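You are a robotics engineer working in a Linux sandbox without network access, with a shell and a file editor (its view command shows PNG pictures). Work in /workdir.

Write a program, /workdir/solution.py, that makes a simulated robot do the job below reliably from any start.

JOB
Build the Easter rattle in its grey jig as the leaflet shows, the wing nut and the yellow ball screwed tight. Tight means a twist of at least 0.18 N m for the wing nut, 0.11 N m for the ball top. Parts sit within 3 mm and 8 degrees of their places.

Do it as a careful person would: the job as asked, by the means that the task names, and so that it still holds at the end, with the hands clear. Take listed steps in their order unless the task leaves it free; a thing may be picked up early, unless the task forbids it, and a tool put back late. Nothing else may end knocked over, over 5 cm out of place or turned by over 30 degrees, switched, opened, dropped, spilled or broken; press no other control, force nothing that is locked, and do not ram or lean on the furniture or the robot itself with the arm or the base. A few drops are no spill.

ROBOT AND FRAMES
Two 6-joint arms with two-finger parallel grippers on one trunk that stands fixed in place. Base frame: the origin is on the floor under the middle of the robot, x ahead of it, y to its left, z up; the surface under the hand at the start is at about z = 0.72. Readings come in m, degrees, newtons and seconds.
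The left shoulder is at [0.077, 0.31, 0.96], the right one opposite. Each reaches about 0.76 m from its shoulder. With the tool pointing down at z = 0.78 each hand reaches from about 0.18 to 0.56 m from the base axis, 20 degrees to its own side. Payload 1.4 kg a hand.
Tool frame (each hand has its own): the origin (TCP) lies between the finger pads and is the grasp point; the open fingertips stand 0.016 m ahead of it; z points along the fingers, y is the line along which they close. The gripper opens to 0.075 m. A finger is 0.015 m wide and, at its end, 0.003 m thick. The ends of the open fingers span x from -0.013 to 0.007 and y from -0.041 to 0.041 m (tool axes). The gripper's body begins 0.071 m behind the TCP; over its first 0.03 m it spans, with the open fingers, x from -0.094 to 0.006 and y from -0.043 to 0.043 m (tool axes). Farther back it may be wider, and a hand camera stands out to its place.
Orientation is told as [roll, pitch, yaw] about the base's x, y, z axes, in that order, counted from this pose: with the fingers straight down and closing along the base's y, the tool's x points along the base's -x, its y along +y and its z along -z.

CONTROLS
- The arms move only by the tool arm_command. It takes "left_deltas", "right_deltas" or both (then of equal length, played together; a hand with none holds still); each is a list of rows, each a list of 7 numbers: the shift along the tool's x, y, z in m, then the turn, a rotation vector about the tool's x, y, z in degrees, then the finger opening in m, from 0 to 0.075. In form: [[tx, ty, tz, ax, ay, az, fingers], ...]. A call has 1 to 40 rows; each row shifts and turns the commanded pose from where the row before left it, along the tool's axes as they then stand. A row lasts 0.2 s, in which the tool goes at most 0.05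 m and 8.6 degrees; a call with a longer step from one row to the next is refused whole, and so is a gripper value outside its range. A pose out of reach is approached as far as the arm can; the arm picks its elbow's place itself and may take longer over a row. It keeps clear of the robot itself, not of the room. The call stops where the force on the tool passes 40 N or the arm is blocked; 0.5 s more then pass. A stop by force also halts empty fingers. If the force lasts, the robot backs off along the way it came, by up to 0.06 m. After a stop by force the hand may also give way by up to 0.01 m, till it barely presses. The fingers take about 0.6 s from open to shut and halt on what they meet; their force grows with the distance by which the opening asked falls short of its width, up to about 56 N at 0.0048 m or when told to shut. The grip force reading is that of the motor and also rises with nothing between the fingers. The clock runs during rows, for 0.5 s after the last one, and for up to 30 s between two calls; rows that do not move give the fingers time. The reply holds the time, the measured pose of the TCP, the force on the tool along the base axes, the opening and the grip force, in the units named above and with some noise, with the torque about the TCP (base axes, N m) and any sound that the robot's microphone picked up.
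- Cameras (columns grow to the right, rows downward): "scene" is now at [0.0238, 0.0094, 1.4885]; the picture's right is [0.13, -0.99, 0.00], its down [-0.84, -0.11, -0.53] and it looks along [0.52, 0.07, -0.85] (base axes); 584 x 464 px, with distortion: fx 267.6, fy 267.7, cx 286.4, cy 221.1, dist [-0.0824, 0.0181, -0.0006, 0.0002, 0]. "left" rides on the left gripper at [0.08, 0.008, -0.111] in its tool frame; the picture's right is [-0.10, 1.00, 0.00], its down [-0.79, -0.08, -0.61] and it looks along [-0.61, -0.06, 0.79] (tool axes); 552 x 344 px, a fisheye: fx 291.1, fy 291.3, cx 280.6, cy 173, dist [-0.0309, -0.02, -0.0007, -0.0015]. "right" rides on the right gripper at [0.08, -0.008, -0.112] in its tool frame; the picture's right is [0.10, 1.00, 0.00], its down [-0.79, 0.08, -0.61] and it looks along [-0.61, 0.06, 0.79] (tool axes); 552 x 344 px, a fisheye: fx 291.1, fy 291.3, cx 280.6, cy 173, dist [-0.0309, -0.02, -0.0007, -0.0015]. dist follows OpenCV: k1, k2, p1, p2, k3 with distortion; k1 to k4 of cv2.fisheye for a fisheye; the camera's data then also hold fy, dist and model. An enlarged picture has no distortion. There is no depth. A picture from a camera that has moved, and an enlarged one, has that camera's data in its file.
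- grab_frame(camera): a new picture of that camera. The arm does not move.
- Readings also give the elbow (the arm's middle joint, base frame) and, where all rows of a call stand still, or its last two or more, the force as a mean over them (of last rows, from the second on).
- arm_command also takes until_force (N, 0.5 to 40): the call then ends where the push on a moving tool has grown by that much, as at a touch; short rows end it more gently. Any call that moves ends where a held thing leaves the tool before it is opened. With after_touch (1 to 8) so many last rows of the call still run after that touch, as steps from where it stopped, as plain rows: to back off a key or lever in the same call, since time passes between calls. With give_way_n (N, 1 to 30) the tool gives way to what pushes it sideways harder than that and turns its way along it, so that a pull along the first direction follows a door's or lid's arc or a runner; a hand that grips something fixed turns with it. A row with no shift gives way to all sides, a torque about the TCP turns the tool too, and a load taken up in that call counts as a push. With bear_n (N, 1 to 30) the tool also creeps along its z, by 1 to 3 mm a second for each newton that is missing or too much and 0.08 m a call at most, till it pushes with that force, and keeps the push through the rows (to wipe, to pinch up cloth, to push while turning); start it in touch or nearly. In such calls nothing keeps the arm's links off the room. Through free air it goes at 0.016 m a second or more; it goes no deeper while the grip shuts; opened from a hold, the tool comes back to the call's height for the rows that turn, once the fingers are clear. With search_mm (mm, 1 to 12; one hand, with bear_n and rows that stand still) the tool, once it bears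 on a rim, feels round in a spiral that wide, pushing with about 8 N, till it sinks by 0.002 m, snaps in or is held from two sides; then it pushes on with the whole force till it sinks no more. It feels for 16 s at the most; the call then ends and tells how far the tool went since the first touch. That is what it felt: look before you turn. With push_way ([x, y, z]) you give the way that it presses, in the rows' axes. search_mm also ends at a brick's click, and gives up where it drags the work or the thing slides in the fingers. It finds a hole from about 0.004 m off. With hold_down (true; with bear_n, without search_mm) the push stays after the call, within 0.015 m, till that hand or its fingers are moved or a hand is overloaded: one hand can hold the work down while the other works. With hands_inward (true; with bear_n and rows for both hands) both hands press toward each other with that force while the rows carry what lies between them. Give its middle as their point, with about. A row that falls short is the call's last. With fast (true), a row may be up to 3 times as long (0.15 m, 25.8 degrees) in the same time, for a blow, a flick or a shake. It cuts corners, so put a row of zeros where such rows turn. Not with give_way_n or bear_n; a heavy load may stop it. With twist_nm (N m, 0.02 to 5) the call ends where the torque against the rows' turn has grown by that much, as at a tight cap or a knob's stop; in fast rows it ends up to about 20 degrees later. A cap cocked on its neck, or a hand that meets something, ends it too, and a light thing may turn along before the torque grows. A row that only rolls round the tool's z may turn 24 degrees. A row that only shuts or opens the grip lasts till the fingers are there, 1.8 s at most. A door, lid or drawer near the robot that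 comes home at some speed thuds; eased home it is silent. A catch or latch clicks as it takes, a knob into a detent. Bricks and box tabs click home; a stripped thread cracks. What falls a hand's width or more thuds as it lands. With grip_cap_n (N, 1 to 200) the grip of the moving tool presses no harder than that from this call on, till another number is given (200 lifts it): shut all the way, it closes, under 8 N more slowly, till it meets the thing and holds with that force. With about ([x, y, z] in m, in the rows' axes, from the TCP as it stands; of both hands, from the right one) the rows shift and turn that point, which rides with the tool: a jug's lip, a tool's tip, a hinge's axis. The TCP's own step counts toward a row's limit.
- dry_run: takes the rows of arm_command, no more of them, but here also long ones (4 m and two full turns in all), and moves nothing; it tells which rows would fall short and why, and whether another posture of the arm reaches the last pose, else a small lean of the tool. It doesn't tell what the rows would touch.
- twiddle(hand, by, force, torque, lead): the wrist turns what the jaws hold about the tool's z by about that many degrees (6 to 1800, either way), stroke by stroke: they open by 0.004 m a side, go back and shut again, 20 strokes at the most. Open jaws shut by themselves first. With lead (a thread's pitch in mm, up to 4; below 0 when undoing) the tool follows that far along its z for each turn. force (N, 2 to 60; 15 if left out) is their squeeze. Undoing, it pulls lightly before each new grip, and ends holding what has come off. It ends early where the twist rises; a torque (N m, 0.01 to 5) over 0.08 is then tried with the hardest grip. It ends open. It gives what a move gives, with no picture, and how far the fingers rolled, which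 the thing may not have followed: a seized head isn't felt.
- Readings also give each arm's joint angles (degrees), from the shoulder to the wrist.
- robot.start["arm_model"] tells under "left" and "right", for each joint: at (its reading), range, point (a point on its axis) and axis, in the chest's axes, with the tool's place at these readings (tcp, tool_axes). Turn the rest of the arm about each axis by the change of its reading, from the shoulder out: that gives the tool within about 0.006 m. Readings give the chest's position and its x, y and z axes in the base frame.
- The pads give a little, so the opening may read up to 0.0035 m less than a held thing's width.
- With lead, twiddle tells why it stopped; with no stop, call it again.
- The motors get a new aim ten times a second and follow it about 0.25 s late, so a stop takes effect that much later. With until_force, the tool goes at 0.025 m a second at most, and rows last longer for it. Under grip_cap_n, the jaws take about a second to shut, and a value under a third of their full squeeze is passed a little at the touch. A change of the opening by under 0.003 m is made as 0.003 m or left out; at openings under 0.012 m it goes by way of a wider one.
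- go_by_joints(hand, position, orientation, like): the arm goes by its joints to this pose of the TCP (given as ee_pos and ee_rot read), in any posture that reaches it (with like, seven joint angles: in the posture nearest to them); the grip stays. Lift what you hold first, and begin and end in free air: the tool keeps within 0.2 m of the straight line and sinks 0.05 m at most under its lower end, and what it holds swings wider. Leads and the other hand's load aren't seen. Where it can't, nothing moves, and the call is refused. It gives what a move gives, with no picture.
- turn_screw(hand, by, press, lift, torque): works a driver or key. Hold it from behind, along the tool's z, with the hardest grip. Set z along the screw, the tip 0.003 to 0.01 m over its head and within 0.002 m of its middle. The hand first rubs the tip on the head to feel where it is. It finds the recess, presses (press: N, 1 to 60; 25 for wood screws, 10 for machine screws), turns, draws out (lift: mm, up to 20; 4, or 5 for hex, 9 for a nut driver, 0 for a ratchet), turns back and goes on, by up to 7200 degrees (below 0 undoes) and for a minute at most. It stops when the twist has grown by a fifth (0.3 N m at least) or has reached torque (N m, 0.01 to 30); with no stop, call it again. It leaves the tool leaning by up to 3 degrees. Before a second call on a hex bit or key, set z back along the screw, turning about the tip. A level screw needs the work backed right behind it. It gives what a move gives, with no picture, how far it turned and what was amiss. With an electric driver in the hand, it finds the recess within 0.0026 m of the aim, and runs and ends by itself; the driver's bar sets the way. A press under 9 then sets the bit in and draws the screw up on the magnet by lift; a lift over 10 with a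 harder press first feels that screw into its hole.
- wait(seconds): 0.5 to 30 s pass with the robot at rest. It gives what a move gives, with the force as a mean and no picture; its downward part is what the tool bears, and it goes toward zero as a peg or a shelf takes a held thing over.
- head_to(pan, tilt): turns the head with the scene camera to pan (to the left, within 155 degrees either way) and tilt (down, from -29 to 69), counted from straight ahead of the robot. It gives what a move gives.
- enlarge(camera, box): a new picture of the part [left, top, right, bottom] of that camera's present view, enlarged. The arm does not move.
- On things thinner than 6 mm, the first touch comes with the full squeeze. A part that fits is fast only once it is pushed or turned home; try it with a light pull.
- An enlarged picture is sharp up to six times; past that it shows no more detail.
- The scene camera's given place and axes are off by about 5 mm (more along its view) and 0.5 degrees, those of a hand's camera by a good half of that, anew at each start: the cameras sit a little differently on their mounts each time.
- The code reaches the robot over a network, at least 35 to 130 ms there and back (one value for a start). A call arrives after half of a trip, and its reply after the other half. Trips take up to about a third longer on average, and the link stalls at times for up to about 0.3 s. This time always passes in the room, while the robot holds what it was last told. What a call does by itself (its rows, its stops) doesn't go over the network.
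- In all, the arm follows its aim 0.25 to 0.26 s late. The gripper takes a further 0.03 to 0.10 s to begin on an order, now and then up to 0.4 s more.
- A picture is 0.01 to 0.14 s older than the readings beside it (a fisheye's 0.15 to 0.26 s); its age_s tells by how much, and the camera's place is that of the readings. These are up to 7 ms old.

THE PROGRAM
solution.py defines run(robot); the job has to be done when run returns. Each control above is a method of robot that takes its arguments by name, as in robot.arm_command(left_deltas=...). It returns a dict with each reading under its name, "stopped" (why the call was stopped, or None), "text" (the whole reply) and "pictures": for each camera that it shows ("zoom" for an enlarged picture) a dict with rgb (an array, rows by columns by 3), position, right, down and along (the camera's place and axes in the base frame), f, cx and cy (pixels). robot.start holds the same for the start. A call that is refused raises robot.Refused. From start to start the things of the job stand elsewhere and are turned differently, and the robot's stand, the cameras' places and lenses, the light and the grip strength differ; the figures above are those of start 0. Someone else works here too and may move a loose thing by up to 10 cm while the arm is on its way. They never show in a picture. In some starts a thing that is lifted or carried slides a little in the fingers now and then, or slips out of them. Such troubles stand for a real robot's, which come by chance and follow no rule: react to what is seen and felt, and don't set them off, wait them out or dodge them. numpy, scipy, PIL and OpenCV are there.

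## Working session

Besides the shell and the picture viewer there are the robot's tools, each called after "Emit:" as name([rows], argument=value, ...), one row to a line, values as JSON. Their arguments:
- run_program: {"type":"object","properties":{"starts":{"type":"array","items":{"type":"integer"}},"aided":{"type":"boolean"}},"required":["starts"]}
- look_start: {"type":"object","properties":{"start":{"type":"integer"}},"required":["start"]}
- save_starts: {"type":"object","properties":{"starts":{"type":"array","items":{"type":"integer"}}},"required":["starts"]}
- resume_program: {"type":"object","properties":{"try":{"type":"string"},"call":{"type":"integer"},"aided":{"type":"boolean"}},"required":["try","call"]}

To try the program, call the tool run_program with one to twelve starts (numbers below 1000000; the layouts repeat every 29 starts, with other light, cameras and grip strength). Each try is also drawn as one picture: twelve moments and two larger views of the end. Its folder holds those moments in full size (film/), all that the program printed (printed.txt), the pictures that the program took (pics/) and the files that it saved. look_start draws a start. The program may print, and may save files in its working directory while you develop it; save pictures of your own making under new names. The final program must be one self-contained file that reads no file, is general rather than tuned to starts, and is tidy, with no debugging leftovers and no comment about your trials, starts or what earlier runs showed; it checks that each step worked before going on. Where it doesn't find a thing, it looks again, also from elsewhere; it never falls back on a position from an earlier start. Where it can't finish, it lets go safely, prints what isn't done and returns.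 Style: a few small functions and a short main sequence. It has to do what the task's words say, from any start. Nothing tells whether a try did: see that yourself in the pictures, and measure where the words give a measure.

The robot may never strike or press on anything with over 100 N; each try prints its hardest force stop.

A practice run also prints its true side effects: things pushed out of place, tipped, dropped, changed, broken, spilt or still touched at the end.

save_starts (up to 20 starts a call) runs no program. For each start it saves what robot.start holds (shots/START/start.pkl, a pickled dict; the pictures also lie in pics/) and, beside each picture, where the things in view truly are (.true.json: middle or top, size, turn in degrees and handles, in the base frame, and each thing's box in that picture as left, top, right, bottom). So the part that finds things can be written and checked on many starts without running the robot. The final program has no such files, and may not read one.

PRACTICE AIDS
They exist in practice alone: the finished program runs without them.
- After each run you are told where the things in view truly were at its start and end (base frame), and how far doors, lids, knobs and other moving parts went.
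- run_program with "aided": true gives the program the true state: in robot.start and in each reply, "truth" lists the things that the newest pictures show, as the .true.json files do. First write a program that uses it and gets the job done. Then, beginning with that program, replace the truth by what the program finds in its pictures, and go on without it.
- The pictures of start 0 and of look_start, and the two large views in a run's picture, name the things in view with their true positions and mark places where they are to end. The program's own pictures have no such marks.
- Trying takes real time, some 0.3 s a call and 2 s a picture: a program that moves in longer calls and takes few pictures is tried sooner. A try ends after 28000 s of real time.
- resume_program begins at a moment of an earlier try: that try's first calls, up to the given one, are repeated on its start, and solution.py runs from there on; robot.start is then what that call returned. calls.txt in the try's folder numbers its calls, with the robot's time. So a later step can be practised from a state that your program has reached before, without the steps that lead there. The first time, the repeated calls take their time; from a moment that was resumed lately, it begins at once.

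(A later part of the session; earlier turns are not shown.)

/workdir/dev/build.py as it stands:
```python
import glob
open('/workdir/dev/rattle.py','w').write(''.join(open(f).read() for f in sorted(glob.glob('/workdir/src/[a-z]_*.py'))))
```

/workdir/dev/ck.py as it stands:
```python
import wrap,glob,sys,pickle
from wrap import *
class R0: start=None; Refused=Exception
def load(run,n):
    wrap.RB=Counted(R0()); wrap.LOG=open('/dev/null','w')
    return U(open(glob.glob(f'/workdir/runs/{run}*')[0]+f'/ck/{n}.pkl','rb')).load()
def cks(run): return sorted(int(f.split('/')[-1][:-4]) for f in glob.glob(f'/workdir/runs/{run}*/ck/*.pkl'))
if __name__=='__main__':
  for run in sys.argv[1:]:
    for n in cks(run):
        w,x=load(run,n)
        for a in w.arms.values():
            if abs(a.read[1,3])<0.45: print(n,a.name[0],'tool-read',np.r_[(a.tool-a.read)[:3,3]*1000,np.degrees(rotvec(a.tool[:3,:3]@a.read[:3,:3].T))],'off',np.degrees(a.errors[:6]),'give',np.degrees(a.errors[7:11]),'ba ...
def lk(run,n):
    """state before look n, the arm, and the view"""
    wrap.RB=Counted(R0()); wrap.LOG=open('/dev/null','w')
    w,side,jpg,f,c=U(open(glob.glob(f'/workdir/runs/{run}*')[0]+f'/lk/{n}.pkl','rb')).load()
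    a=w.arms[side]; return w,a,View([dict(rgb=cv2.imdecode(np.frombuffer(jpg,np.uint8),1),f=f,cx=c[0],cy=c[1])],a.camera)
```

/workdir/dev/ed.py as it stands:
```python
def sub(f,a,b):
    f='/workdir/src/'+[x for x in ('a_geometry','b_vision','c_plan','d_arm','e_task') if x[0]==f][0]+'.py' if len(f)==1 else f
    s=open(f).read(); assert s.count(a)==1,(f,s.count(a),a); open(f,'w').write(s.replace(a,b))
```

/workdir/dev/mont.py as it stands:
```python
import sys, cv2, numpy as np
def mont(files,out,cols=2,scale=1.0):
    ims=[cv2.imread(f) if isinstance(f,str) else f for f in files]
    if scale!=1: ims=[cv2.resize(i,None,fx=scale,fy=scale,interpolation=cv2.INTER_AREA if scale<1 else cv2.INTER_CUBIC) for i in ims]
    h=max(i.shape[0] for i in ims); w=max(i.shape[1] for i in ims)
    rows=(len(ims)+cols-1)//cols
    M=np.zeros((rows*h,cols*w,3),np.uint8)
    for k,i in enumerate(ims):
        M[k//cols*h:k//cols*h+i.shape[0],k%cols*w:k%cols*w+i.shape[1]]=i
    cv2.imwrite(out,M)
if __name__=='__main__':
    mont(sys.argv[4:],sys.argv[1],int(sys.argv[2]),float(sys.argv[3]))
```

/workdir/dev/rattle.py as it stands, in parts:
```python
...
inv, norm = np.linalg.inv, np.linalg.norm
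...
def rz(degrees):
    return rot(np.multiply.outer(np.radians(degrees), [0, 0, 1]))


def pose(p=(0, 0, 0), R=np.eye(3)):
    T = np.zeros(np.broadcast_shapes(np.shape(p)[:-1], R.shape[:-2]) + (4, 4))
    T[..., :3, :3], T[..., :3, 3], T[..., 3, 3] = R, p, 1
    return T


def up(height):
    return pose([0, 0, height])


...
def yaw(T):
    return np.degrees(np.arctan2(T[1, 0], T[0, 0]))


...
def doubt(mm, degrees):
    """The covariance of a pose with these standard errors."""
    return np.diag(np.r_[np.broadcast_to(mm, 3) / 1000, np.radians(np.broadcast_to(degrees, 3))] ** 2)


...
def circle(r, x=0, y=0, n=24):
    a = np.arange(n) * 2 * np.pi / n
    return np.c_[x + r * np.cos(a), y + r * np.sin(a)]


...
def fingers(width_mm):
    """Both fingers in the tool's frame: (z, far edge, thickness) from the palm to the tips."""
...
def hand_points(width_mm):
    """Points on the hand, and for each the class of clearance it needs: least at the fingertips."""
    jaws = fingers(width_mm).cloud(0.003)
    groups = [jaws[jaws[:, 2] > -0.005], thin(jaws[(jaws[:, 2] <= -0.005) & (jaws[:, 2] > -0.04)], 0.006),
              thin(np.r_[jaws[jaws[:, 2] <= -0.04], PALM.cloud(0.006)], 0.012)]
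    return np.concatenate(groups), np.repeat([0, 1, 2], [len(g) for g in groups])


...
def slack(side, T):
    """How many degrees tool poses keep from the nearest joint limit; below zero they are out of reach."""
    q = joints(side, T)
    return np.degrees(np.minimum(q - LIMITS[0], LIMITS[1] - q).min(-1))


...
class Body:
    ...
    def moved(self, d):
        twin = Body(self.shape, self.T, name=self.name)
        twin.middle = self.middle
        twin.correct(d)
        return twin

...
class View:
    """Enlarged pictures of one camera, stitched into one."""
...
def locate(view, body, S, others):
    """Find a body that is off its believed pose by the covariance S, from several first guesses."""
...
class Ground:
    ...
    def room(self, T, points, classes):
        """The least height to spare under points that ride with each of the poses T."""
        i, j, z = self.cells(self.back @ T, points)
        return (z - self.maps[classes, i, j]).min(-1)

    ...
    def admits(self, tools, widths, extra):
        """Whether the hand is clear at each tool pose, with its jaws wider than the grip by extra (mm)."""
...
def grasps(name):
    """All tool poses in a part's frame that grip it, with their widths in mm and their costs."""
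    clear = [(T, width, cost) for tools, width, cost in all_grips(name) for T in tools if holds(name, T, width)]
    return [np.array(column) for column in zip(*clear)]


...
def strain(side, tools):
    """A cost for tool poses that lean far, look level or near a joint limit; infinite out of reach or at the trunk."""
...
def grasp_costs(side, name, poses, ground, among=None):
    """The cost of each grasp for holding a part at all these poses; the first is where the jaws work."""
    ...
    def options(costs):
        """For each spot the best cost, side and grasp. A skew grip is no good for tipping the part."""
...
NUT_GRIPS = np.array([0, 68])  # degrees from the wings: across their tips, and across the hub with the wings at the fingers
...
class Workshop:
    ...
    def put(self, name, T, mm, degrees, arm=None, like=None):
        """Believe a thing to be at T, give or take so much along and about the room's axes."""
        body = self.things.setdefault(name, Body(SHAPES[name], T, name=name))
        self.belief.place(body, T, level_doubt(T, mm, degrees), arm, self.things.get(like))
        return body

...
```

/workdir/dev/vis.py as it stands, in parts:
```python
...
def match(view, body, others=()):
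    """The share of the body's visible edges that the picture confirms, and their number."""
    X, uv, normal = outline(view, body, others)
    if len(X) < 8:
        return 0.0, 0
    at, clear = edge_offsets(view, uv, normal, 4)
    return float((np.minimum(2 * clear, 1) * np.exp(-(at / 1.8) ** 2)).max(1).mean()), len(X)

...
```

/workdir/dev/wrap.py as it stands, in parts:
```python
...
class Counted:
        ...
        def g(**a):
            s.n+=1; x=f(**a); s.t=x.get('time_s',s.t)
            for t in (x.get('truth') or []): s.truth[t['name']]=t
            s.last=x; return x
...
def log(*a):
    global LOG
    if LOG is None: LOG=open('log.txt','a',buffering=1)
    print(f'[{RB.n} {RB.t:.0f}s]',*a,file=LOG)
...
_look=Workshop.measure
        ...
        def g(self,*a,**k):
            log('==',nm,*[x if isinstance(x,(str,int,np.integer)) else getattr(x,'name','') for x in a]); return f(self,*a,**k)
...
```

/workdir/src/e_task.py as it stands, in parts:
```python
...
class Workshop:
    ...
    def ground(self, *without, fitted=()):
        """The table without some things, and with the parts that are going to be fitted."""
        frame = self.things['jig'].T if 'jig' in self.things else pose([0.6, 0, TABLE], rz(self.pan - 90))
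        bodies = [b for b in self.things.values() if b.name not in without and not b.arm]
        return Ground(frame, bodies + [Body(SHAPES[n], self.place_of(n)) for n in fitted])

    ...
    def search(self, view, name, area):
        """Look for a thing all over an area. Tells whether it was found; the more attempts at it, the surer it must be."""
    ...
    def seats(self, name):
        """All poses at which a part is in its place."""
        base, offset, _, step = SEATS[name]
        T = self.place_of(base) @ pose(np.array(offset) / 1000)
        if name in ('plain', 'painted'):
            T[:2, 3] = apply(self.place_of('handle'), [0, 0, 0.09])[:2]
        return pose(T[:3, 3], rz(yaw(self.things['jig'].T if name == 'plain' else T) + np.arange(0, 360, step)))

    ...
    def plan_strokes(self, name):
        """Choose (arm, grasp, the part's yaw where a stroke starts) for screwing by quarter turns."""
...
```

View /tmp/a.png

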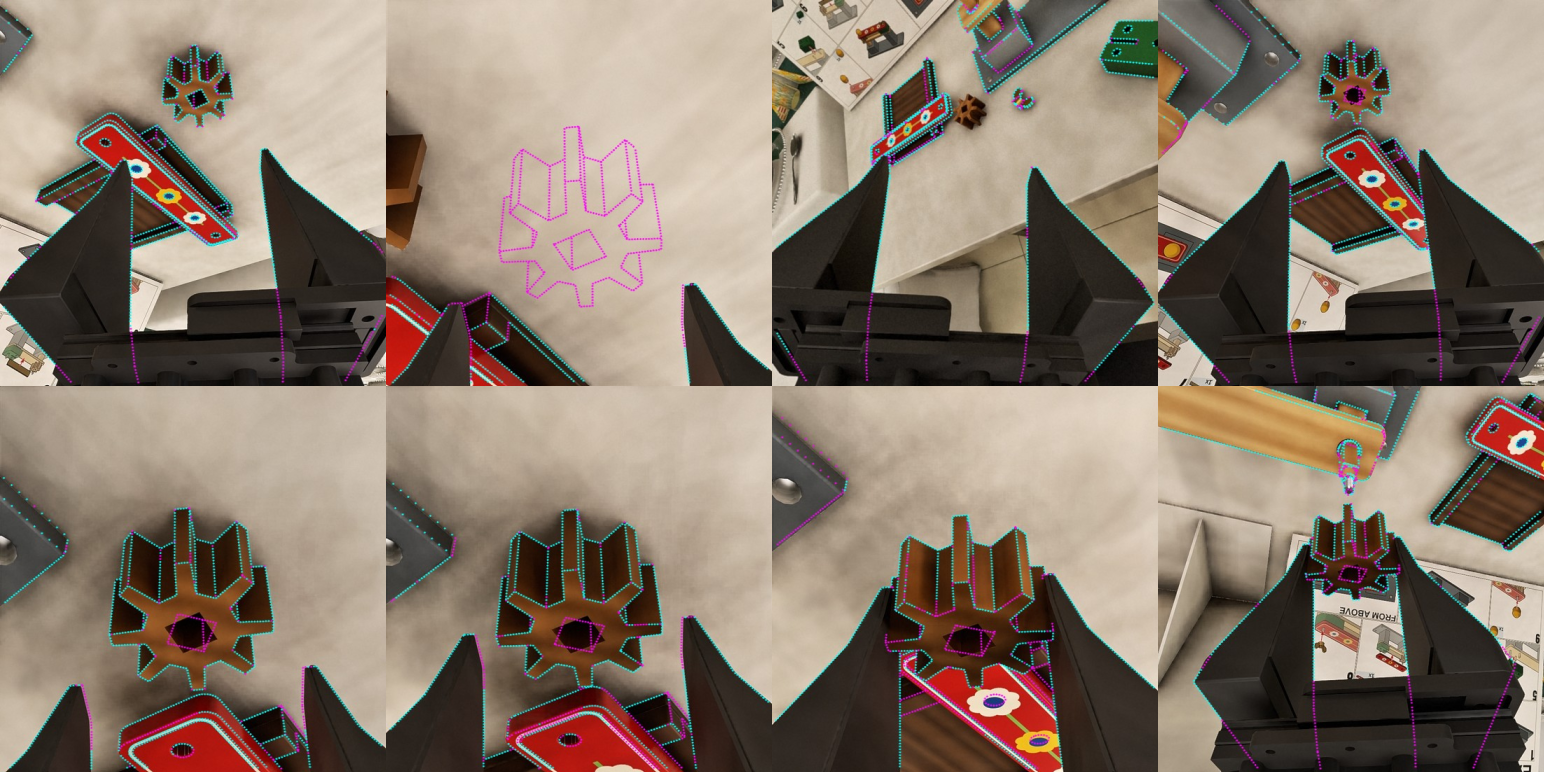

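```bash
cd /workdir/dev; export PYTHONPATH=.:$PYTHONPATH OMP_NUM_THREADS=1 OPENBLAS_NUM_THREADS=1
cat > t36.py <<'EOF'
from ck import *
import re
for name,a in (('cog',45),('painted',180),('block',180),('plain',180)):
  out=[]
  for d in sorted(glob.glob('/workdir/runs/033_start*')):
    run=d.split('/')[-1]
    for l in open(d+'/log.txt'):
        m=re.match(rf'\[(\d+) \d+s\]   look f\d+ fingers.*; {name}\*? ',l)
        if not m: continue
        w,arm,v=lk(run,int(m[1])); B=[*w.things.values(),arm.jaws]; p=w.things[name]
        wrap._look(w,v,['fingers',name],B,name); O=[b for b in B if b is not p]
        s=[locate(v,p.moved(np.r_[0,0,0,0,0,np.radians(x)]),doubt(.3,.3),O)[0] for x in (0,a)]
        out.append(f'{run[-2:]}:{s[0]-s[1]:.2f}')
  print(name,*out)
EOF
python t36.py
```

```text
cog 29:0.08 29:0.06 30:0.09 30:0.08 32:0.08 32:0.07 33:0.08 33:0.06 35:0.07 35:0.08 37:0.08 37:0.06 38:0.09 38:0.08 39:0.10 39:0.07 40:0.07 40:0.09 41:0.07 41:0.05 42:0.06 42:0.08 43:-0.08 43:-0.09 43:-0.08 43:-0.09 43:-0.09 43:-0.07 43:-0.08 43:-0.08
painted 29:0.09 29:0.08 30:0.11 30:0.23 32:0.18 32:0.22 32:0.21 32:0.05 33:0.13 33:0.17 33:0.16 33:0.21 35:0.24 35:0.22 37:0.15 37:0.20 38:0.19 38:0.07 39:0.24 39:0.21 40:0.14 40:0.17 41:0.19 41:0.25 41:0.20 41:0.25 41:0.22 41:0.21 42:0.13 42:0.12
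block 29:0.13 29:0.12 30:0.22 30:0.18 32:0.24 32:0.22 33:0.25 33:0.23 33:0.39 33:0.39 35:0.37 35:0.38 35:0.35 35:0.35 37:0.23 37:0.18 38:0.28 38:0.27 38:0.39 38:0.37 39:0.26 39:0.24 40:0.24 40:0.21 41:0.27 41:0.26 41:0.40 41:0.37 42:0.34 42:0.35
plain 29:0.21 29:0.27 29:0.55 29:0.55 30:0.39 30:0.41 30:0.57 30:0.53 32:0.52 32:0.15 33:0.51 33:0.54 35:0.14 35:0.44 37:0.48 37:0.19 38:0.18 38:0.19 38:0.56 38:0.51 39:0.27 39:0.27 39:0.58 39:0.47 40:0.20 40:0.21 40:0.53 40:0.24 41:0.35 41:0.36 41:0.56 41:0.55 42:0.44 42:0.46 42:0.40 42:0.40 42:0.16 42:0.25 43:0.29 43:0.26 43:0.56 43:0.51
```

```bash
cd /workdir/dev; export PYTHONPATH=.:$PYTHONPATH OMP_NUM_THREADS=1 OPENBLAS_NUM_THREADS=1
cat > t37.py <<'EOF'
from ck import *
for run,n in (('033_start32',643),('033_start37',646),('033_start40',720),('033_start30',634)):
    w,x=load(run,n); name='nut'; tools,widths,costs=grasps(name); g=w.ground(name); S=w.seats(name)[0]
    among=np.flatnonzero((widths > 20) & (costs < 1) & (tools[:, 2, 2] < -0.5) & (tools[:, 2] @ np.r_[PAD, 1] < 0.0115))
    print(run,S[:3,3]*1000)
    for k in among:
        if tools[k,1,1]<0 and abs(tools[k,1,1])>.5 or tools[k,0,1]<-.5: continue
        out=[]
        for side in (1,-1):
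            A=np.arange(0,360,5); T=S@pose(R=rz(A))@tools[k]; ok=np.isfinite(strain(side,T)); cl=g.admits(T,np.full(len(T),widths[k]),16)
            out.append(''.join('#' if a and b else 'c' if a else '.' for a,b in zip(ok,cl)))
        if '#' in ''.join(out): print(f'{np.degrees(np.arcsin(tools[k,2,0])):4.0f}',*out)
EOF
python t37.py; diff <(sed -n '/def plan_strokes/,/def step/p' ../src_v030/e_task.py) <(sed -n '/def plan_strokes/,/def step/p' ../src/e_task.py)
```

```text
033_start32 [565.1   9.4 840.5]
 -55 .................ccccc######################............................ ..............................#########################.................
 -50 ..................#########################............................. ..............................#########################.................
 -45 ..................#########################............................. ...............................#######################..................
 -40 ...................#######################.............................. ................................#####################...................
 -35 ....................####################................................ ..................................#################.....................
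 -30 .......................###############.................................. ......................................##########........................
  25 ......................................................#................. ........................................................................
  30 ......#...............................................#................. ........................................................................
  35 ......#..............................................##................. ..................#...............................................#.....
  40 ......#..............................................c#................. ..................#...............................................#.....
  45 ......##.............................................cc................. ..................#...............................................#.....
  50 ......##.............................................c.................. ...................#..............................................c.....
  55 ......cc.............................................c.................. ...................#.............................................cc.....
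  60 .......c.............................................c.................. ...................#.............................................c......
033_start37 [564.3  50.9 840.8]
 -55 .................ccccc#######################........................... ................................#######################.................
 -50 .................############################........................... .................................#####################..................
 -45 ..................###########################........................... ..................................###################...................
 -40 ..................##########################............................ ...................................################.....................
 -35 ...................########################............................. .......................................#########........................
 -30 ....................######################.............................. ........................................................................
 -25 .......................################................................. ........................................................................
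  20 .......#..............................................#................. ........................................................................
  25 .......##.............................................#................. ........................................................................
  30 .......##............................................###................ ........................................................................
  35 .......##............................................###................ ........................................................................
  40 .......##............................................c#c................ ........................................................................
  45 .......##............................................ccc................ ........................................................................
  50 .......##............................................cc................. ...................#....................................................
  55 .......##............................................cc................. ........................................................................
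  60 .......c#............................................cc................. ........................................................................
033_start40 [560.9  55.2 841.1]
 -55 .................ccccc########################.......................... ................................#######################.................
 -50 .................############################........................... .................................#####################..................
 -45 .................############################........................... ..................................###################...................
 -40 ..................###########################........................... ....................................################....................
 -35 ...................#########################............................ .......................................#########........................
 -30 ....................#######################............................. ........................................................................
 -25 ......................##################................................ ........................................................................
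  15 .......#................................................................ ........................................................................
  20 .......##.............................................#................. ........................................................................
  25 .......##.............................................##................ ........................................................................
  30 .......##............................................###................ ........................................................................
  35 .......###...........................................###................ ........................................................................
  40 .......###...........................................c#c................ ........................................................................
  45 .......###...........................................ccc................ ........................................................................
  50 .......###...........................................ccc................ ...................................................................c....
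  55 .......c##...........................................cc................. ........................................................................
033_start30 [515.2  45.7 840.3]
 -55 ...............ccccccc#########################......................... ..............................############################..............
 -50 ...............################################......................... ...............................##########################...............
 -45 ...............################################......................... ...............................##########################...............
 -40 ...............################################......................... ................................########################................
 -35 ...............################################......................... .................................######################.................
 -30 ...............################################......................... ...................................##################...................
 -25 ...............###############################.......................... .......................................##########.......................
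 -20 ................##############################.......................... ........................................................................
 -15 ...................########################............................. ........................................................................
  -0 .......##............................................#.................. ........................................................................
   5 .......###.........................................###.................. ........................................................................
  10 .......####........................................####................. ........................................................................
  15 .......####........................................####................. ........................................................................
  20 ......#####.......................................#####................. ........................................................................
  25 ......#####.......................................#####................. ....................#..............................................#....
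  30 ......#####.......................................#####................. ....................#..............................................#....
  35 ......#####........................................####................. ....................##.............................................#....
  40 ......#####........................................ccc#................. ....................##............................................##....
  45 ......#####........................................cccc................. ....................##............................................cc....
  50 ......#####........................................cccc................. ....................##............................................cc....
  55 ......c###.........................................cccc................. ....................##............................................cc....
  60 .......ccc.........................................cccc................. ....................##............................................cc....
4c4
<         among = np.flatnonzero((widths > 20) & (costs < 1) & (tools[:, 2, 2] < -0.5) & (tools[:, 2] @ np.r_[PAD, 1] < 0.0115))
---
>         among = (widths > 20) & (costs < 1) & (tools[:, 2, 2] < -0.5) & (tools[:, 2] @ np.r_[PAD, 1] < 0.0115)
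7c7
<             cost = grasp_costs(side, name, [seat, up(0.03) @ seat, *seat @ pose(R=rz([15, -30, -60, -100]))], ground, among)
---
>             cost = grasp_costs(side, name, [seat, up(0.03) @ seat, *seat @ pose(R=rz([30, -30, -60, -100]))], ground, among)
9c9
<         cost, *best = min(options, key=lambda option: option[0])
---
>         cost, *best = cheapest(options)
32,34c32,34
<         angle, width, felt, tight, slipping = 0, arm.width, [0.1 * (bit < 10)], False, False
<         while not tight and not slipping and angle < turn + (8 if felt[-1] > 0.06 else -1):
<             step = np.interp(felt[-1], [0.05, 0.07, TIGHT[name] - 0.01, TIGHT[name]], [min(bit, abs(turn - angle) + 1), 2.5, 1.2, 0.3])
---
>         angle, width, felt, slipping = 0, arm.width, 0.1 * (bit < 10), False
>         while felt < TIGHT[name] and not slipping and angle < turn + (8 if felt > 0.06 else -1):
>             step = np.interp(felt, [0.05, 0.07, TIGHT[name]], [min(bit, abs(turn - angle) + 1), 2.5, 0.9])
36,42c36,42
<             angle += step
<             torques.append(arm.reply[arm.name + '_wrist_torque'][2])
<             felt.append(torques[-1] - np.median(torques))
<             slipping = felt[-2] > 0.12 and arm.width < width - 0.001
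<             tight = min(felt[-2:]) > TIGHT[name]
<             trace('  piece', round(angle), round(-yaw(arm.tool @ inv(grip))), felt[-1] / 10, TRUTH(name)) if felt[-1] > 0.06 else 0
<         return -yaw(arm.tool @ inv(grip)), tight
---
>             torques.append(arm.torque)
>             slipping = felt > 0.12 and arm.width < width - 0.001
>             angle, felt = angle + step, arm.torque - np.median(torques)
>             if felt > TIGHT[name] - 0.03:
>                 felt = arm.mean_torque() - np.median(torques)
>             trace('  piece', round(angle), round(-yaw(arm.tool @ inv(grip))), felt / 10, TRUTH(name)) if felt > 0.06 else 0
>         return -yaw(arm.tool @ inv(grip)), felt >= TIGHT[name] and not slipping
59c59
<             angle = start + ((yaw(part.T) - start + 75) % 90 - 75 if name == 'nut' else 0)
---
>             angle = start + 30 - min((start + 30 - yaw(part.T) - NUT_GRIPS) % 180) if name == 'nut' else start
```

```bash
cd /workdir/dev; export PYTHONPATH=.:$PYTHONPATH OMP_NUM_THREADS=1 OPENBLAS_NUM_THREADS=1
cat > /tmp/e1.py <<'EOF'
from ed import sub
sub('e','''NUT_GRIPS = np.array([0, 68])  # degrees from the wings: across their tips, and across the hub with the wings at the fingers
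''','''LOOK_ALIKE = dict(cog=45, painted=180)  # turned by so many degrees, a part looks the same but for its holes
''')
sub('e','''"""Choose (arm, grasp, the part's yaw where a stroke starts) for screwing by quarter turns."""''','''"""Choose (arm, grasp, the part's yaw where a quarter turn starts, how much earlier it may start) for screwing."""''')
sub('e','''        for side, seat in itertools.product(self.arms, self.seats(name)):
            cost = grasp_costs(side, name, [seat, up(0.03) @ seat, *seat @ pose(R=rz([30, -30, -60, -100]))], ground, among)
            options.append((cost.min(), self.arms[side], tools[cost.argmin()], yaw(seat)))
''','''        for side, seat, spare in itertools.product(self.arms, self.seats(name), (30, 8)):
            cost = grasp_costs(side, name, [seat, up(0.03) @ seat, *seat @ pose(R=rz([spare, -30, -60, -97]))], ground, among)
            options.append((cost.min() - spare / 6, self.arms[side], tools[cost.argmin()], yaw(seat), spare))
''')
sub('e','''        """Turn a part that sits on its stud, stroke by stroke, until it is tight."""
        part = self.things[name]
        arm, grasp, start = self.plan_strokes(name)
''','''        """Turn a part on its stud, stroke by stroke, until it is tight. The nut is gripped by its wing tips or its hub."""
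        part = self.things[name]
        arm, grasp, start, spare = self.plan_strokes(name)
''')
sub('e','''            angle = start + 30 - min((start + 30 - yaw(part.T) - NUT_GRIPS) % 180) if name == 'nut' else start
''','''            grips = yaw(part.T) + np.array([0, 98 - spare])
            angle = start + spare - min((start + spare - grips) % 180) if name == 'nut' else start
''')
sub('e','''        if with_head or edge_on:
            view = View(''','''        if name in LOOK_ALIKE and 'fingers' in beside:
            self.check_holes(view, part, bodies)
        if with_head or edge_on:
            view = View(''')
sub('e','''    def look(self, arm, name, beside=(), with_head=False):''','''    def check_holes(self, view, part, bodies):
        """Believe a part to be turned to its look-alike, if a near view fits that better."""
        twin, others = part.moved(np.radians([0] * 5 + [LOOK_ALIKE[part.name]])), [b for b in bodies if b is not part]
        now, turned = (locate(view, body, doubt(0.3, 0.3), others)[0] for body in (part, twin))
        if turned > now + 0.025 and not part.arm:
            self.put(part.name, twin.T, 0.5, 0.5, like=part.name)

    def look(self, arm, name, beside=(), with_head=False):''')
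sub('e','''            if min(self.ground(name).room(leeway @ tool, *hand_points(width + 6)), slack(arm.side, tool)) < 0:
                return False
''','''            room = self.ground(name).room(leeway @ tool, *hand_points(width + 6))
            if room < 0 or slack(arm.side, tool) < 0 or norm(tool - arm.tool) > 0.7:
                return False
''')
EOF
python /tmp/e1.py && python build.py; cat tq.py | head -30; for s in 35 40 42 29 38; do echo S$s; awk '/== pick .* nut/,/== set_down|== thread_on/' ../runs/033_start$s/log.txt | grep -v " at \[\|CHECK\|== plan" | cut -c1-200; done
```

```text
import re,glob,sys
for f in sorted(glob.glob(f'../runs/{sys.argv[1]}_start*/log.txt'),key=lambda f:int(re.search(r'start(\d+)',f)[1])):
    s=re.search(r'start(\d+)',f)[1]; out=[]
    for l in open(f):
        p=l.split()
        if '== screw' in l: out.append([f'S{s} {p[4]}'])
        elif ' piece ' in l: out[-1].append(f"{p[3]}/{p[4]}:{float(p[5]):.0f}"+(f"({float(p[10]):.0f})" if len(p)>10 else ''))
        elif 'stroke' in l and out and out[-1][-1]!='|': out[-1].append('|')
    for o in out: print(o[0],' '.join(o[1:][-int(sys.argv[2]):]))
S35
[16 14s] == pick left nut 928
[20 57s]   round fingers 0.62 3.9/0.1; nut 0.71 19.9/3.4
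[20 57s] == pick right handle 346
[27 80s]   round fingers 0.67 4.1/0.1; handle 0.60 14.5/3.3; reed 0.84 2.3/1.2
[29 82s]   look f512 fingers 0.83 0.1/0.1; handle 0.67 2.1/1.5
[31 84s]   look f454 fingers 0.78 0.1/0.0; handle 0.59 2.9/0.3
[37 92s]   look f414 handle 0.48 1.2/0.7
[37 92s] == thread_on right 
[121 177s] == pick left nut 927
[129 202s]   round fingers 0.63 0.0/0.0; nut 0.76 0.4/0.5
[132 205s]   look f1019 nut 0.74 2.9/1.1
[134 208s]   look f1042 fingers 0.71 0.4/0.4; nut 0.73 2.1/0.3
[138 215s] == set_down left
[572 682s] == pick left nut 1016
[576 693s]   round fingers 0.66 0.1/0.1; rack 0.84 2.5/0.2; nut 0.75 1.4/2.1
[578 695s]   look f1262 fingers 0.56 0.2/0.2; nut 0.70 1.3/1.8
[581 698s]   look f1135 fingers 0.65 0.1/0.1; nut 0.72 0.4/1.1
[586 704s] == scout nut 
[594 726s]   round fingers 0.78 0.2/0.1; jig 0.74 6.0/1.3; rack 0.78 1.4/0.2
[594 726s] search nut 35.7 [-0.   0.9 -0.5]
[594 726s] == pick left nut 89
[601 747s]   round fingers 0.62 0.2/0.1; jig 0.76 3.2/1.0; rack 0.89 0.4/0.1; nut 0.76 1.5/3.1
[603 749s]   look f1143 fingers 0.60 0.2/0.2; nut 0.77 2.1/4.2
[605 751s]   look f1100 fingers 0.69 0.2/0.2; nut 0.81 1.7/0.4
[610 757s]   look f1045 nut 0.80 1.7/1.1
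[610 757s] == set_down left
[622 774s] == pick left nut 97
[626 783s]   round fingers 0.61 0.2/0.1; jig 0.73 1.8/0.8; rack 0.88 1.0/0.2; nut* 0.75(0.55) 1.3/16.4
[626 783s] == pick left nut 1608
[630 791s]   round fingers 0.62 0.2/0.1; jig 0.73 0.8/0.3; rack 0.88 0.3/0.0; nut 0.71 0.1/0.1
[632 793s]   look f1058 fingers 0.66 0.1/0.1; nut 0.75 1.2/0.7
[634 795s]   look f1032 fingers 0.77 0.2/0.2; nut 0.76 0.7/0.2
[638 802s] == set_down left
[654 834s] == pick left nut 114
[658 847s]   round fingers 0.63 0.1/0.1; nut 0.81 2.6/2.5
[660 848s]   look f1012 fingers 0.61 0.1/0.1; nut 0.78 2.1/2.1
[662 851s]   look f975 fingers 0.75 0.2/0.2; nut 0.80 0.2/0.1
[668 858s]   look f964 nut 0.77 0.4/0.8
[668 858s] == thread_on left 
S40
[558 630s] == pick right nut 152
[566 651s]   round fingers 0.65 3.1/0.6; jig 0.67 13.9/3.0
[568 655s]   look f1051 nut 0.82 2.1/0.6
[570 657s]   look f1086 fingers 0.68 0.4/0.4; nut 0.82 1.6/0.3
[575 663s]   look f1075 nut 0.82 2.5/1.2
[575 663s] == set_down right
[587 682s] == pick left nut 23
[594 703s]   round fingers 0.63 0.1/0.0; jig 0.55 3.1/0.4; rack 0.88 1.8/0.1; nut 0.74 2.9/1.6
[596 706s]   look f1228 fingers 0.58 0.2/0.2; nut 0.68 1.5/3.8
[598 708s]   look f1068 fingers 0.72 0.1/0.1; nut 0.64 0.6/2.1
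[603 714s] == scout nut 
[607 722s]   round fingers 0.65 0.1/0.1; jig 0.44 2.6/0.9; rack 0.81 1.1/0.1
[607 722s] search nut 38.1 [-0.1  1.   0. ]
[607 722s] == pick left nut 21
[611 734s]   round fingers 0.63 0.1/0.1; jig! 0.33 1.6/0.5; jig! 0.34 1.9/0.6; rack 0.77 1.4/0.3; nut 0.75 0.4/2.2
[613 736s]   look f1181 fingers 0.59 0.3/0.2; nut 0.68 0.9/7.4
[615 739s]   look f1046 fingers 0.73 0.1/0.1; nut 0.73 1.2/0.7
[620 745s] == scout nut 
[624 754s]   round fingers 0.65 0.1/0.1; jig! 0.38 3.4/0.2; jig! 0.38 3.5/0.4; rack 0.94 2.9/0.1
[624 754s] search nut 21.6 [-0.2  1.  -0. ]
[624 754s] == pick left nut 1587
[628 764s]   round fingers 0.63 0.1/0.1; jig! 0.09 4.9/0.6; jig! 0.10 5.4/1.0; rack 0.74 2.8/0.3; nut 0.64 0.7/4.5
[630 766s]   look f1221 fingers 0.61 0.2/0.2; nut 0.79 0.9/2.2
[633 769s]   look f1103 fingers 0.68 0.1/0.2; nut 0.82 0.4/0.4
[637 776s] == set_down left
[657 818s] == pick left nut 113
[665 846s]   round fingers 0.57 0.1/0.1; jig 0.72 1.1/0.7; rest 0.61 2.0/0.3; nut 0.74 1.2/2.6
[667 848s]   look f1080 fingers 0.62 0.1/0.1; nut 0.78 1.3/1.3
[669 851s]   look f1033 fingers 0.73 0.2/0.2; nut 0.79 0.7/0.3
[677 860s]   look f979 nut 0.77 1.7/0.4
[677 860s] == thread_on left 
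S42
[32 84s] == pick right nut 1973
[40 114s]   round fingers 0.64 0.2/0.1; jig 0.83 1.5/0.5; block 0.87 0.5/0.2
[43 117s]   look f1103 fingers 0.76 0.2/0.3
[46 120s]   look f1019 fingers 0.73 0.1/0.2
[50 126s] == set_down right
[710 791s] == pick right nut 2971
[714 801s]   round fingers 0.68 0.1/0.1; rack 0.67 1.9/0.2; nut 0.69 0.3/0.5
[716 803s]   look f1186 fingers 0.55 0.3/0.3; nut 0.76 0.7/3.6
[718 805s]   look f1056 fingers 0.65 0.2/0.2; nut 0.79 0.7/0.9
[722 812s] == set_down right
[734 828s] == pick right nut 97
[738 838s]   round fingers 0.67 0.1/0.1; nut* 0.75(0.45) 3.6/17.4
[738 838s] == pick right nut 1036
[742 845s]   round fingers 0.67 0.1/0.1; nut 0.70 0.5/0.3
[744 847s]   look f944 fingers 0.71 0.1/0.1; nut 0.77 1.6/0.6
[746 849s]   look f943 fingers 0.77 0.2/0.1; nut 0.72 1.3/0.2
[750 856s] == set_down right
[767 884s] == pick right nut 111
[771 894s]   round fingers 0.67 0.1/0.1; nut 0.77 2.5/0.7
[773 896s]   look f1020 fingers 0.70 0.2/0.2; nut 0.81 0.8/0.5
[775 898s]   look f942 fingers 0.78 0.2/0.1; nut 0.81 0.4/0.1
[780 904s]   look f887 nut 0.83 0.8/0.2
[780 904s] == thread_on right 
S29
[16 12s] == pick left nut 1305
[21 54s]   round fingers 0.61 4.2/0.1; nut 0.74 4.3/0.9
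[23 56s]   look f1061 fingers 0.62 0.5/0.3; nut 0.69 2.6/1.2
[25 59s]   look f1029 fingers 0.78 0.3/0.2; nut 0.68 0.7/0.8
[29 65s] == set_down left
[631 704s] == pick left nut 1586
[635 712s]   round fingers 0.68 0.1/0.1; rest 0.84 0.5/0.1; nut 0.77 1.5/2.3
[637 714s]   look f1371 fingers 0.59 0.3/0.2; nut 0.76 1.4/1.7
[639 715s]   look f1205 fingers 0.61 0.1/0.2; nut 0.76 0.3/0.4
[643 721s] == set_down left
[660 750s] == pick right nut 112
[667 774s]   round fingers 0.66 0.2/0.0; jig 0.67 4.3/0.1; rest 0.55 1.4/0.3; nut 0.82 2.6/1.2
[669 776s]   look f1201 fingers 0.60 0.2/0.2; nut 0.84 2.3/0.1
[671 778s]   look f1122 fingers 0.74 0.3/0.2; nut 0.84 0.4/0.0
[680 788s]   look f1054 nut 0.83 1.1/0.7
[680 788s] == thread_on right 
S38
[575 647s] == pick left nut 98
[579 655s]   round fingers 0.64 0.1/0.1
[582 658s]   look f927 fingers 0.71 0.1/0.1; nut 0.76 3.1/1.4
[582 658s] == pick left nut 99
[586 667s]   round fingers 0.64 0.1/0.1
[588 669s]   look f913 fingers 0.61 0.1/0.0; nut 0.75 0.2/0.2
[590 671s]   look f943 fingers 0.73 0.1/0.1; nut 0.82 0.4/0.2
[595 678s]   look f946 nut 0.76 1.0/0.3
[595 678s] == set_down left
[610 700s] == pick right nut 33
[618 724s]   round fingers 0.64 0.1/0.0; jig 0.58 2.8/0.1; rest 0.73 1.0/0.1; nut 0.78 6.0/0.4
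[620 726s]   look f1069 fingers 0.64 0.3/0.2; nut 0.82 1.6/0.4
[622 728s]   look f981 fingers 0.74 0.2/0.2; nut 0.84 0.3/0.2
[627 735s]   look f936 nut 0.86 0.3/0.4
[627 735s] == thread_on right 
```

```bash
cd /workdir/dev; export PYTHONPATH=.:$PYTHONPATH OMP_NUM_THREADS=1 OPENBLAS_NUM_THREADS=1
grep -h "^\[58[1-6] " ../runs/033_start35/log.txt | cut -c1-170;  grep -h "^\[\(59[89]\|60[0-3]\|61[5-9]\|620\) " ../runs/033_start40/log.txt | cut -c1-170; python tq.py 033 14; R=../runs/033_start; python mont.py /tmp/a.png 4 0.7 ${R}35/ov/0581.jpg ${R}40/ov/0598.jpg ${R}40/ov/0615.jpg ${R}40/ov/0633.jpg ${R}40/ov/0611.jpg ${R}40/ov/0628.jpg ${R}42/ov/0040.jpg ${R}42/ov/0046.jpg
```

```text
[581 698s]   look f1135 fingers 0.65 0.1/0.1; nut 0.72 0.4/1.1
[582 700s]    l 1 at [378.7 -69.5 743.2] lead [-0.4  1.  -3.5  0.2 -0.1  0. ] F [-0.9  0.   0.5] M [-2.  0. -1.] w44.0 g0   
[583 701s]    l 1 at [378.9 -68.5 741.3] lead [-0.6 -0.1 -5.8  0.1  0.2  0. ] F [-3.1  7.2  3.6] M [-15.  -1.  -2.] w44.0 g0   
[584 702s]    l 0 at [378.4 -68.9 740.6] lead [ 0.   0.4 -5.1 -0.1  0.4  0.1] F [-1.6  1.5  1.9] M [-1. 10. -1.] w0.0 g37   
[585 703s]    l 1 at [378.4 -69.3 741. ] lead [-0.1  0.4 -1.4  0.1  0.1  0. ] F [ 0.7 -2.2 -0.1] M [-2.  5. -1.] w0.0 g37   
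[586 704s]    l 0 at [377.6 -66.6 742.3] lead [ 0.7 -2.3 -2.7 -0.8  0.4 -0.3] F [-2.5  3.8  0.6] M [ 3. -5.  6.] w44.2 g0   
[586 704s] == scout nut 
[598 708s]   look f1068 fingers 0.72 0.1/0.1; nut 0.64 0.6/2.1
[599 710s]    l 1 at [403.7  52.3 742.3] lead [-3.4  0.1 -3.9 -0.4  0.9  0.4] F [0.3 0.7 1.3] M [11.  0.  1.] w45.0 g0   
[600 711s]    l 1 at [403.7  52.2 742.3] lead [-3.3  0.2 -6.4 -0.4  0.9  0.4] F [0.1 0.4 2.3] M [13. -3. -2.] w45.0 g0   
[601 712s]    l 0 at [401.4  51.2 741.4] lead [-1.1  1.3 -5.5  0.5  0.1  0.3] F [ 0.1 -0.1  0.8] M [-6. 10. -2.] w0.0 g43   
[602 713s]    l 1 at [401.8  51.1 741.4] lead [-0.2  0.  -1.   0.1  0.1  0. ] F [-0.2  0.1 -0.5] M [-5.  1.  4.] w0.0 g44   
[603 714s]    l 0 at [404.   49.9 742.6] lead [-2.4  1.3 -2.1  0.5  0.8  0.3] F [-3.7  1.3  1.3] M [-4. -3.  0.] w45.4 g0   
[603 714s] == scout nut 
[615 739s]   look f1046 fingers 0.73 0.1/0.1; nut 0.73 1.2/0.7
[616 740s]    l 1 at [382.7  38.4 745.8] lead [-1.9  0.7 -6.9 -0.2  0.5  0.2] F [-1.9  0.2  2.8] M [12.  1.  2.] w40.0 g0   
[617 742s]    l 1 at [382.7  38.3 745.9] lead [-1.9  0.9 -6.7 -0.2  0.5  0.2] F [-0.7  0.8  2.7] M [12.  6.  1.] w40.0 g0   
[618 743s]    l 0 at [384.   37.5 748.1] lead [-3.3  1.8 -8.8  0.7  0.7  0.1] F [-0.8  0.1  1.2] M [-6. 12. -2.] w0.0 g43   
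[619 744s]    l 1 at [384.   37.1 748.3] lead [ 0.1  0.3 -1.1  0.   0.1  0.3] F [ 0.1 -0.3  0. ] M [0. 4. 2.] w0.0 g43   
[620 745s]    l 0 at [384.3  37.1 748.1] lead [-0.2  0.3 -0.8  0.1  0.3  0.2] F [ 0.8 -0.3 -0.9] M [-1.  1.  1.] w40.0 g0   
[620 745s] == scout nut 
S29 nut 56/55:20(178) 57/56:20(177) 59/57:17(176) 60/59:17(174) 62/60:20(172) 63/62:21(171) 65/63:17(170) 66/65:12(168) 68/67:21(166) 69/68:14(165) 71/70:12(163) | 2/1:21(164) 3/1:32(163)
S29 ball | 83/82:8(-176) 85/84:13(-178) 87/85:10(-180) 89/88:15(178) 90/89:13(177) 92/91:15(175) 93/92:16(174) 95/93:14(172) 96/95:16(171) 97/96:17(170) 99/97:17(169) | 6/4:38(167)
S30 nut 56/54:19(-59) 58/56:20(-60) 59/58:17(-62) 61/59:19(-63) 62/60:21(-65) 63/62:19(-66) 65/63:17(-68) 66/65:19(-69) 68/67:14(-71) 70/68:14(-73) 72/70:12(-75) | 2/1:18(-74) 4/2:26(-75)
S30 ball 76/76:7(89) 79/78:8(87) 81/80:11(84) 83/82:13(83) 85/84:10(81) 87/86:11(79) 89/87:15(77) 90/89:16(75) 92/90:18(74) 93/91:15(74) 94/93:15(72) 96/94:16(70) 97/95:16(69) 98/96:32(69)
S32 nut 
S32 nut 
S32 nut 
S32 nut 
S33 nut 111/110:20(63) 113/111:21(62) 114/113:18(61) 115/114:17(59) 117/116:19(58) 119/117:18(56) 120/119:17(55) 122/121:20(53) | 2/1:22(52) 3/2:24(51) 4/3:24(50) 5/4:24(49) 6/4:28(49)
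S33 ball 20/20:8(46) | 86/85:12(-109) 88/87:14(-110) 89/88:15(-112) 91/89:13(-113) 93/91:16(-115) 94/92:14(-116) 96/94:13(-118) 97/96:17(-119) 98/97:16(-121) | 2/1:12(-120) 4/2:23(-121)
S35 nut 64/63:14(176) 66/65:15(174) 68/67:19(172) 69/68:12(171) 71/70:15(169) 73/72:9(168) 75/74:13(165) 77/76:16(163) | 2/1:20(163) 4/2:24(163) 5/3:24(162) 6/4:24(161) 7/5:25(161)
S35 ball | 74/74:8(-58) | 74/73:7(-147) 83/82:9(-156) 85/84:11(-158) 87/86:15(-160) 88/87:18(-161) 89/88:18(-162) 90/89:18(-163) 91/90:18(-164) 93/92:14(-165) 94/93:18(-166) 95/94:25(-167)
S37 nut 
S37 nut 
S37 nut 
S37 nut 
S38 nut 80/78:21(95) 82/80:22(93) 83/81:22(92) 84/82:17(91) 86/83:18(90) 87/85:19(88) 88/86:22(87) 90/88:21(85) 91/89:24(84) 92/90:22(83) 93/91:24(82) 94/92:23(81) 95/93:24(80) 96/94:26(79)
S38 ball 20/20:6(-93) | 80/80:10(26) 82/81:9(24) 84/84:13(22) 86/85:10(20) 88/88:11(18) 90/89:11(16) 92/91:15(15) 94/93:13(13) 95/94:14(11) 97/96:18(10) 98/97:15(9) 99/98:24(8)
S39 nut 38/36:16(25) 40/38:20(23) 41/39:19(22) 42/40:20(20) 44/42:20(19) 45/43:20(18) 46/44:21(17) 48/46:20(15) 49/47:20(14) 50/48:20(13) 52/50:21(12) 53/51:23(10) 54/52:22(10) 55/53:26(8)
S39 ball | 20/19:6(106) | 83/82:10(-46) 85/84:7(-48) 87/86:12(-50) 89/88:16(-52) 90/89:11(-53) 92/91:19(-55) 93/92:15(-56) 95/94:16(-58) 96/95:17(-59) 97/96:16(-60) 98/97:20(-61)
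S40 nut 
S40 nut 90/89:9(-146) 93/91:18(-149) 94/93:9(-150) 97/95:9(-153) 99/97:21(-154) 100/98:18(-155) 102/100:20(-157) 103/101:22(-158) 104/103:22(-160) 105/104:19(-160) 107/105:22(-161) 108/106:23(-162) 109/107:22(-163) 110/108:25(-164)
S40 ball | 20/20:9(59) 64/64:9(15) | 83/81:10(-93) 85/84:11(-95) 87/85:16(-97) 88/87:12(-98) 90/89:18(-100) 91/89:16(-101) 92/91:16(-102) 93/92:16(-103) 95/94:17(-105) 96/94:25(-105)
S41 nut 51/50:22(13) 53/51:20(12) 54/52:22(11) 55/53:23(9) 56/54:22(8) 57/55:22(7) 58/57:22(6) 60/58:22(5) 61/59:24(4) 62/60:24(3) 63/61:22(2) 64/62:24(1) 65/63:15(0) 67/65:28(-2)
S41 ball 91/91:8(-49) | 74/73:8(-125) 76/75:12(-127) 78/77:10(-128) 80/79:12(-130) 82/81:13(-132) 84/82:13(-134) 86/84:14(-135) 87/86:15(-137) 89/87:16(-138) 90/89:18(-140) 91/89:19(-140) 92/90:27(-141)
S42 nut 112/110:20(-155) 114/112:15(-156) 116/113:20(-158) 117/115:19(-159) 118/116:21(-160) | 2/0:19(-161) 4/2:24(-162) 5/3:23(-164) 6/4:23(-164) 7/5:21(-166) 8/6:24(-167) 9/7:24(-168) 10/8:28(-169)
S42 ball 44/44:6(-158) 54/54:6(-168) | 80/79:8(-12) 82/81:9(-14) 89/88:16(-21) 90/89:14(-22) 92/91:14(-24) 93/93:9(-25) 96/94:15(-27) 97/96:15(-29) 98/97:16(-30) | 8/6:46(-33)
```

View /tmp/a.png

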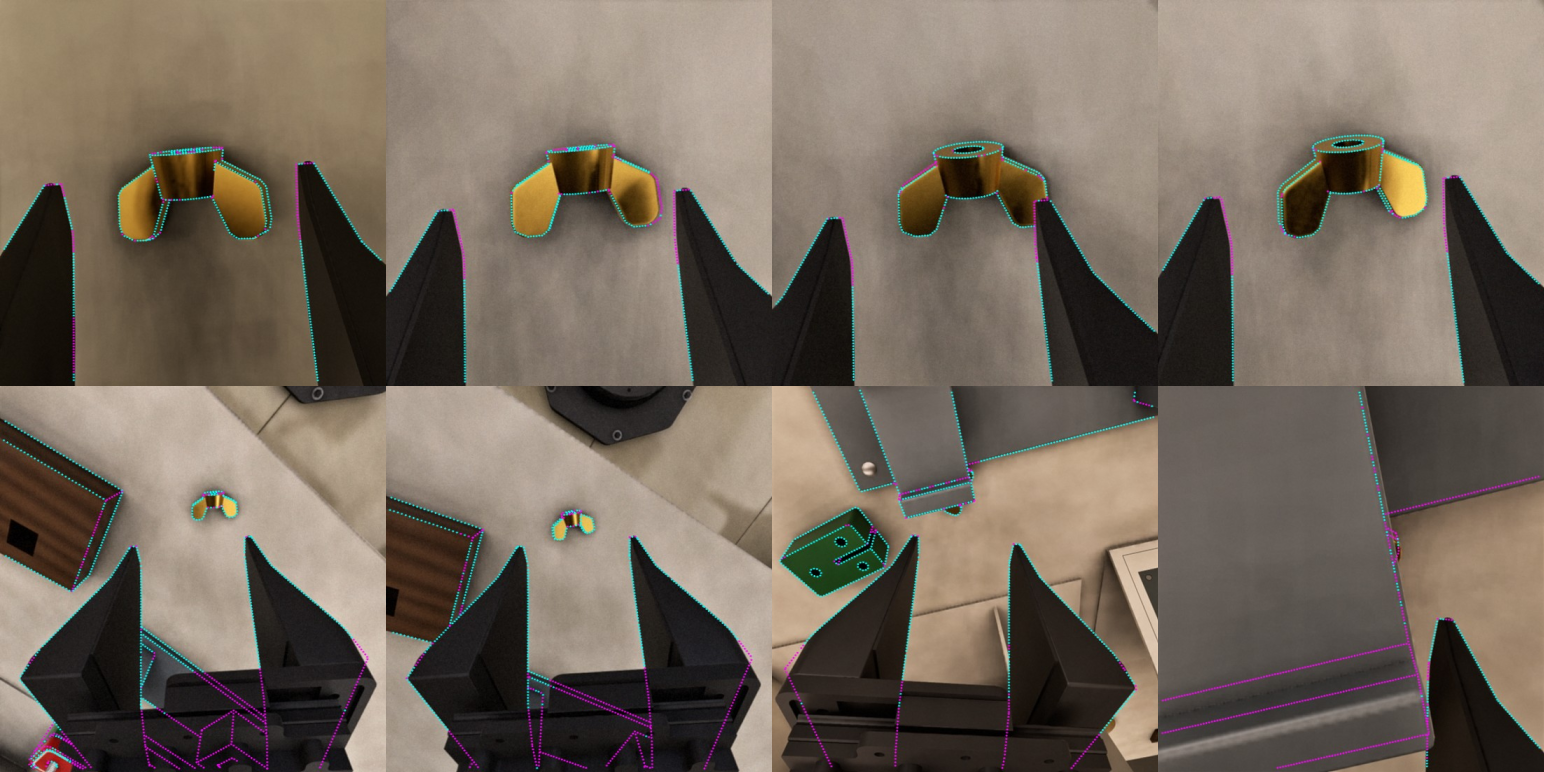

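```bash
cd /workdir/dev; export PYTHONPATH=.:$PYTHONPATH OMP_NUM_THREADS=1 OPENBLAS_NUM_THREADS=1
grep -il "crack" ../runs/033_start*/log.txt; python - <<'EOF'
import re,glob,numpy as np,cv2
im=np.full((900,1500,3),255,np.uint8); k=0
for f in sorted(glob.glob('../runs/033_start*/log.txt')):
    s=re.search(r'start(\d+)',f)[1]; D={'nut':[],'ball':[]}
    for l in open(f):
        p=l.split()
        if '== screw' in l: n=p[4]
        elif ' piece ' in l: D[n].append((int(p[0][1:]),float(p[10]),float(p[5])/100,float(p[3])))
    if not D['nut']: continue
    x0,y0=(k%3)*500+470,(k//3)*300+280; k+=1
    for t in (0,.11,.18,.3): cv2.line(im,(x0-450,y0-int(t*600)),(x0,y0-int(t*600)),(200,200,200))
    for a in range(0,121,30): cv2.line(im,(x0-int(a*3.5),y0),(x0-int(a*3.5),y0-250),(220,220,220))
    cv2.putText(im,s,(x0-450,y0-230),0,.7,(0,0,0))
    for n,c in (('nut',(0,0,255)),('ball',(255,0,0))):
        A=np.array(D[n]); A=A[A[:,0]>A[-1,0]-90]; y=np.degrees(np.unwrap(np.radians(A[:,1]))); y-=y[-1]
        for a,t in zip(y,A[:,2]):
            if 0<=a<125: cv2.circle(im,(x0-int(a*3.5),y0-int(t*600)),2,c,-1)
cv2.imwrite('/tmp/a.png',im)
EOF
```

```text
(no output)
```

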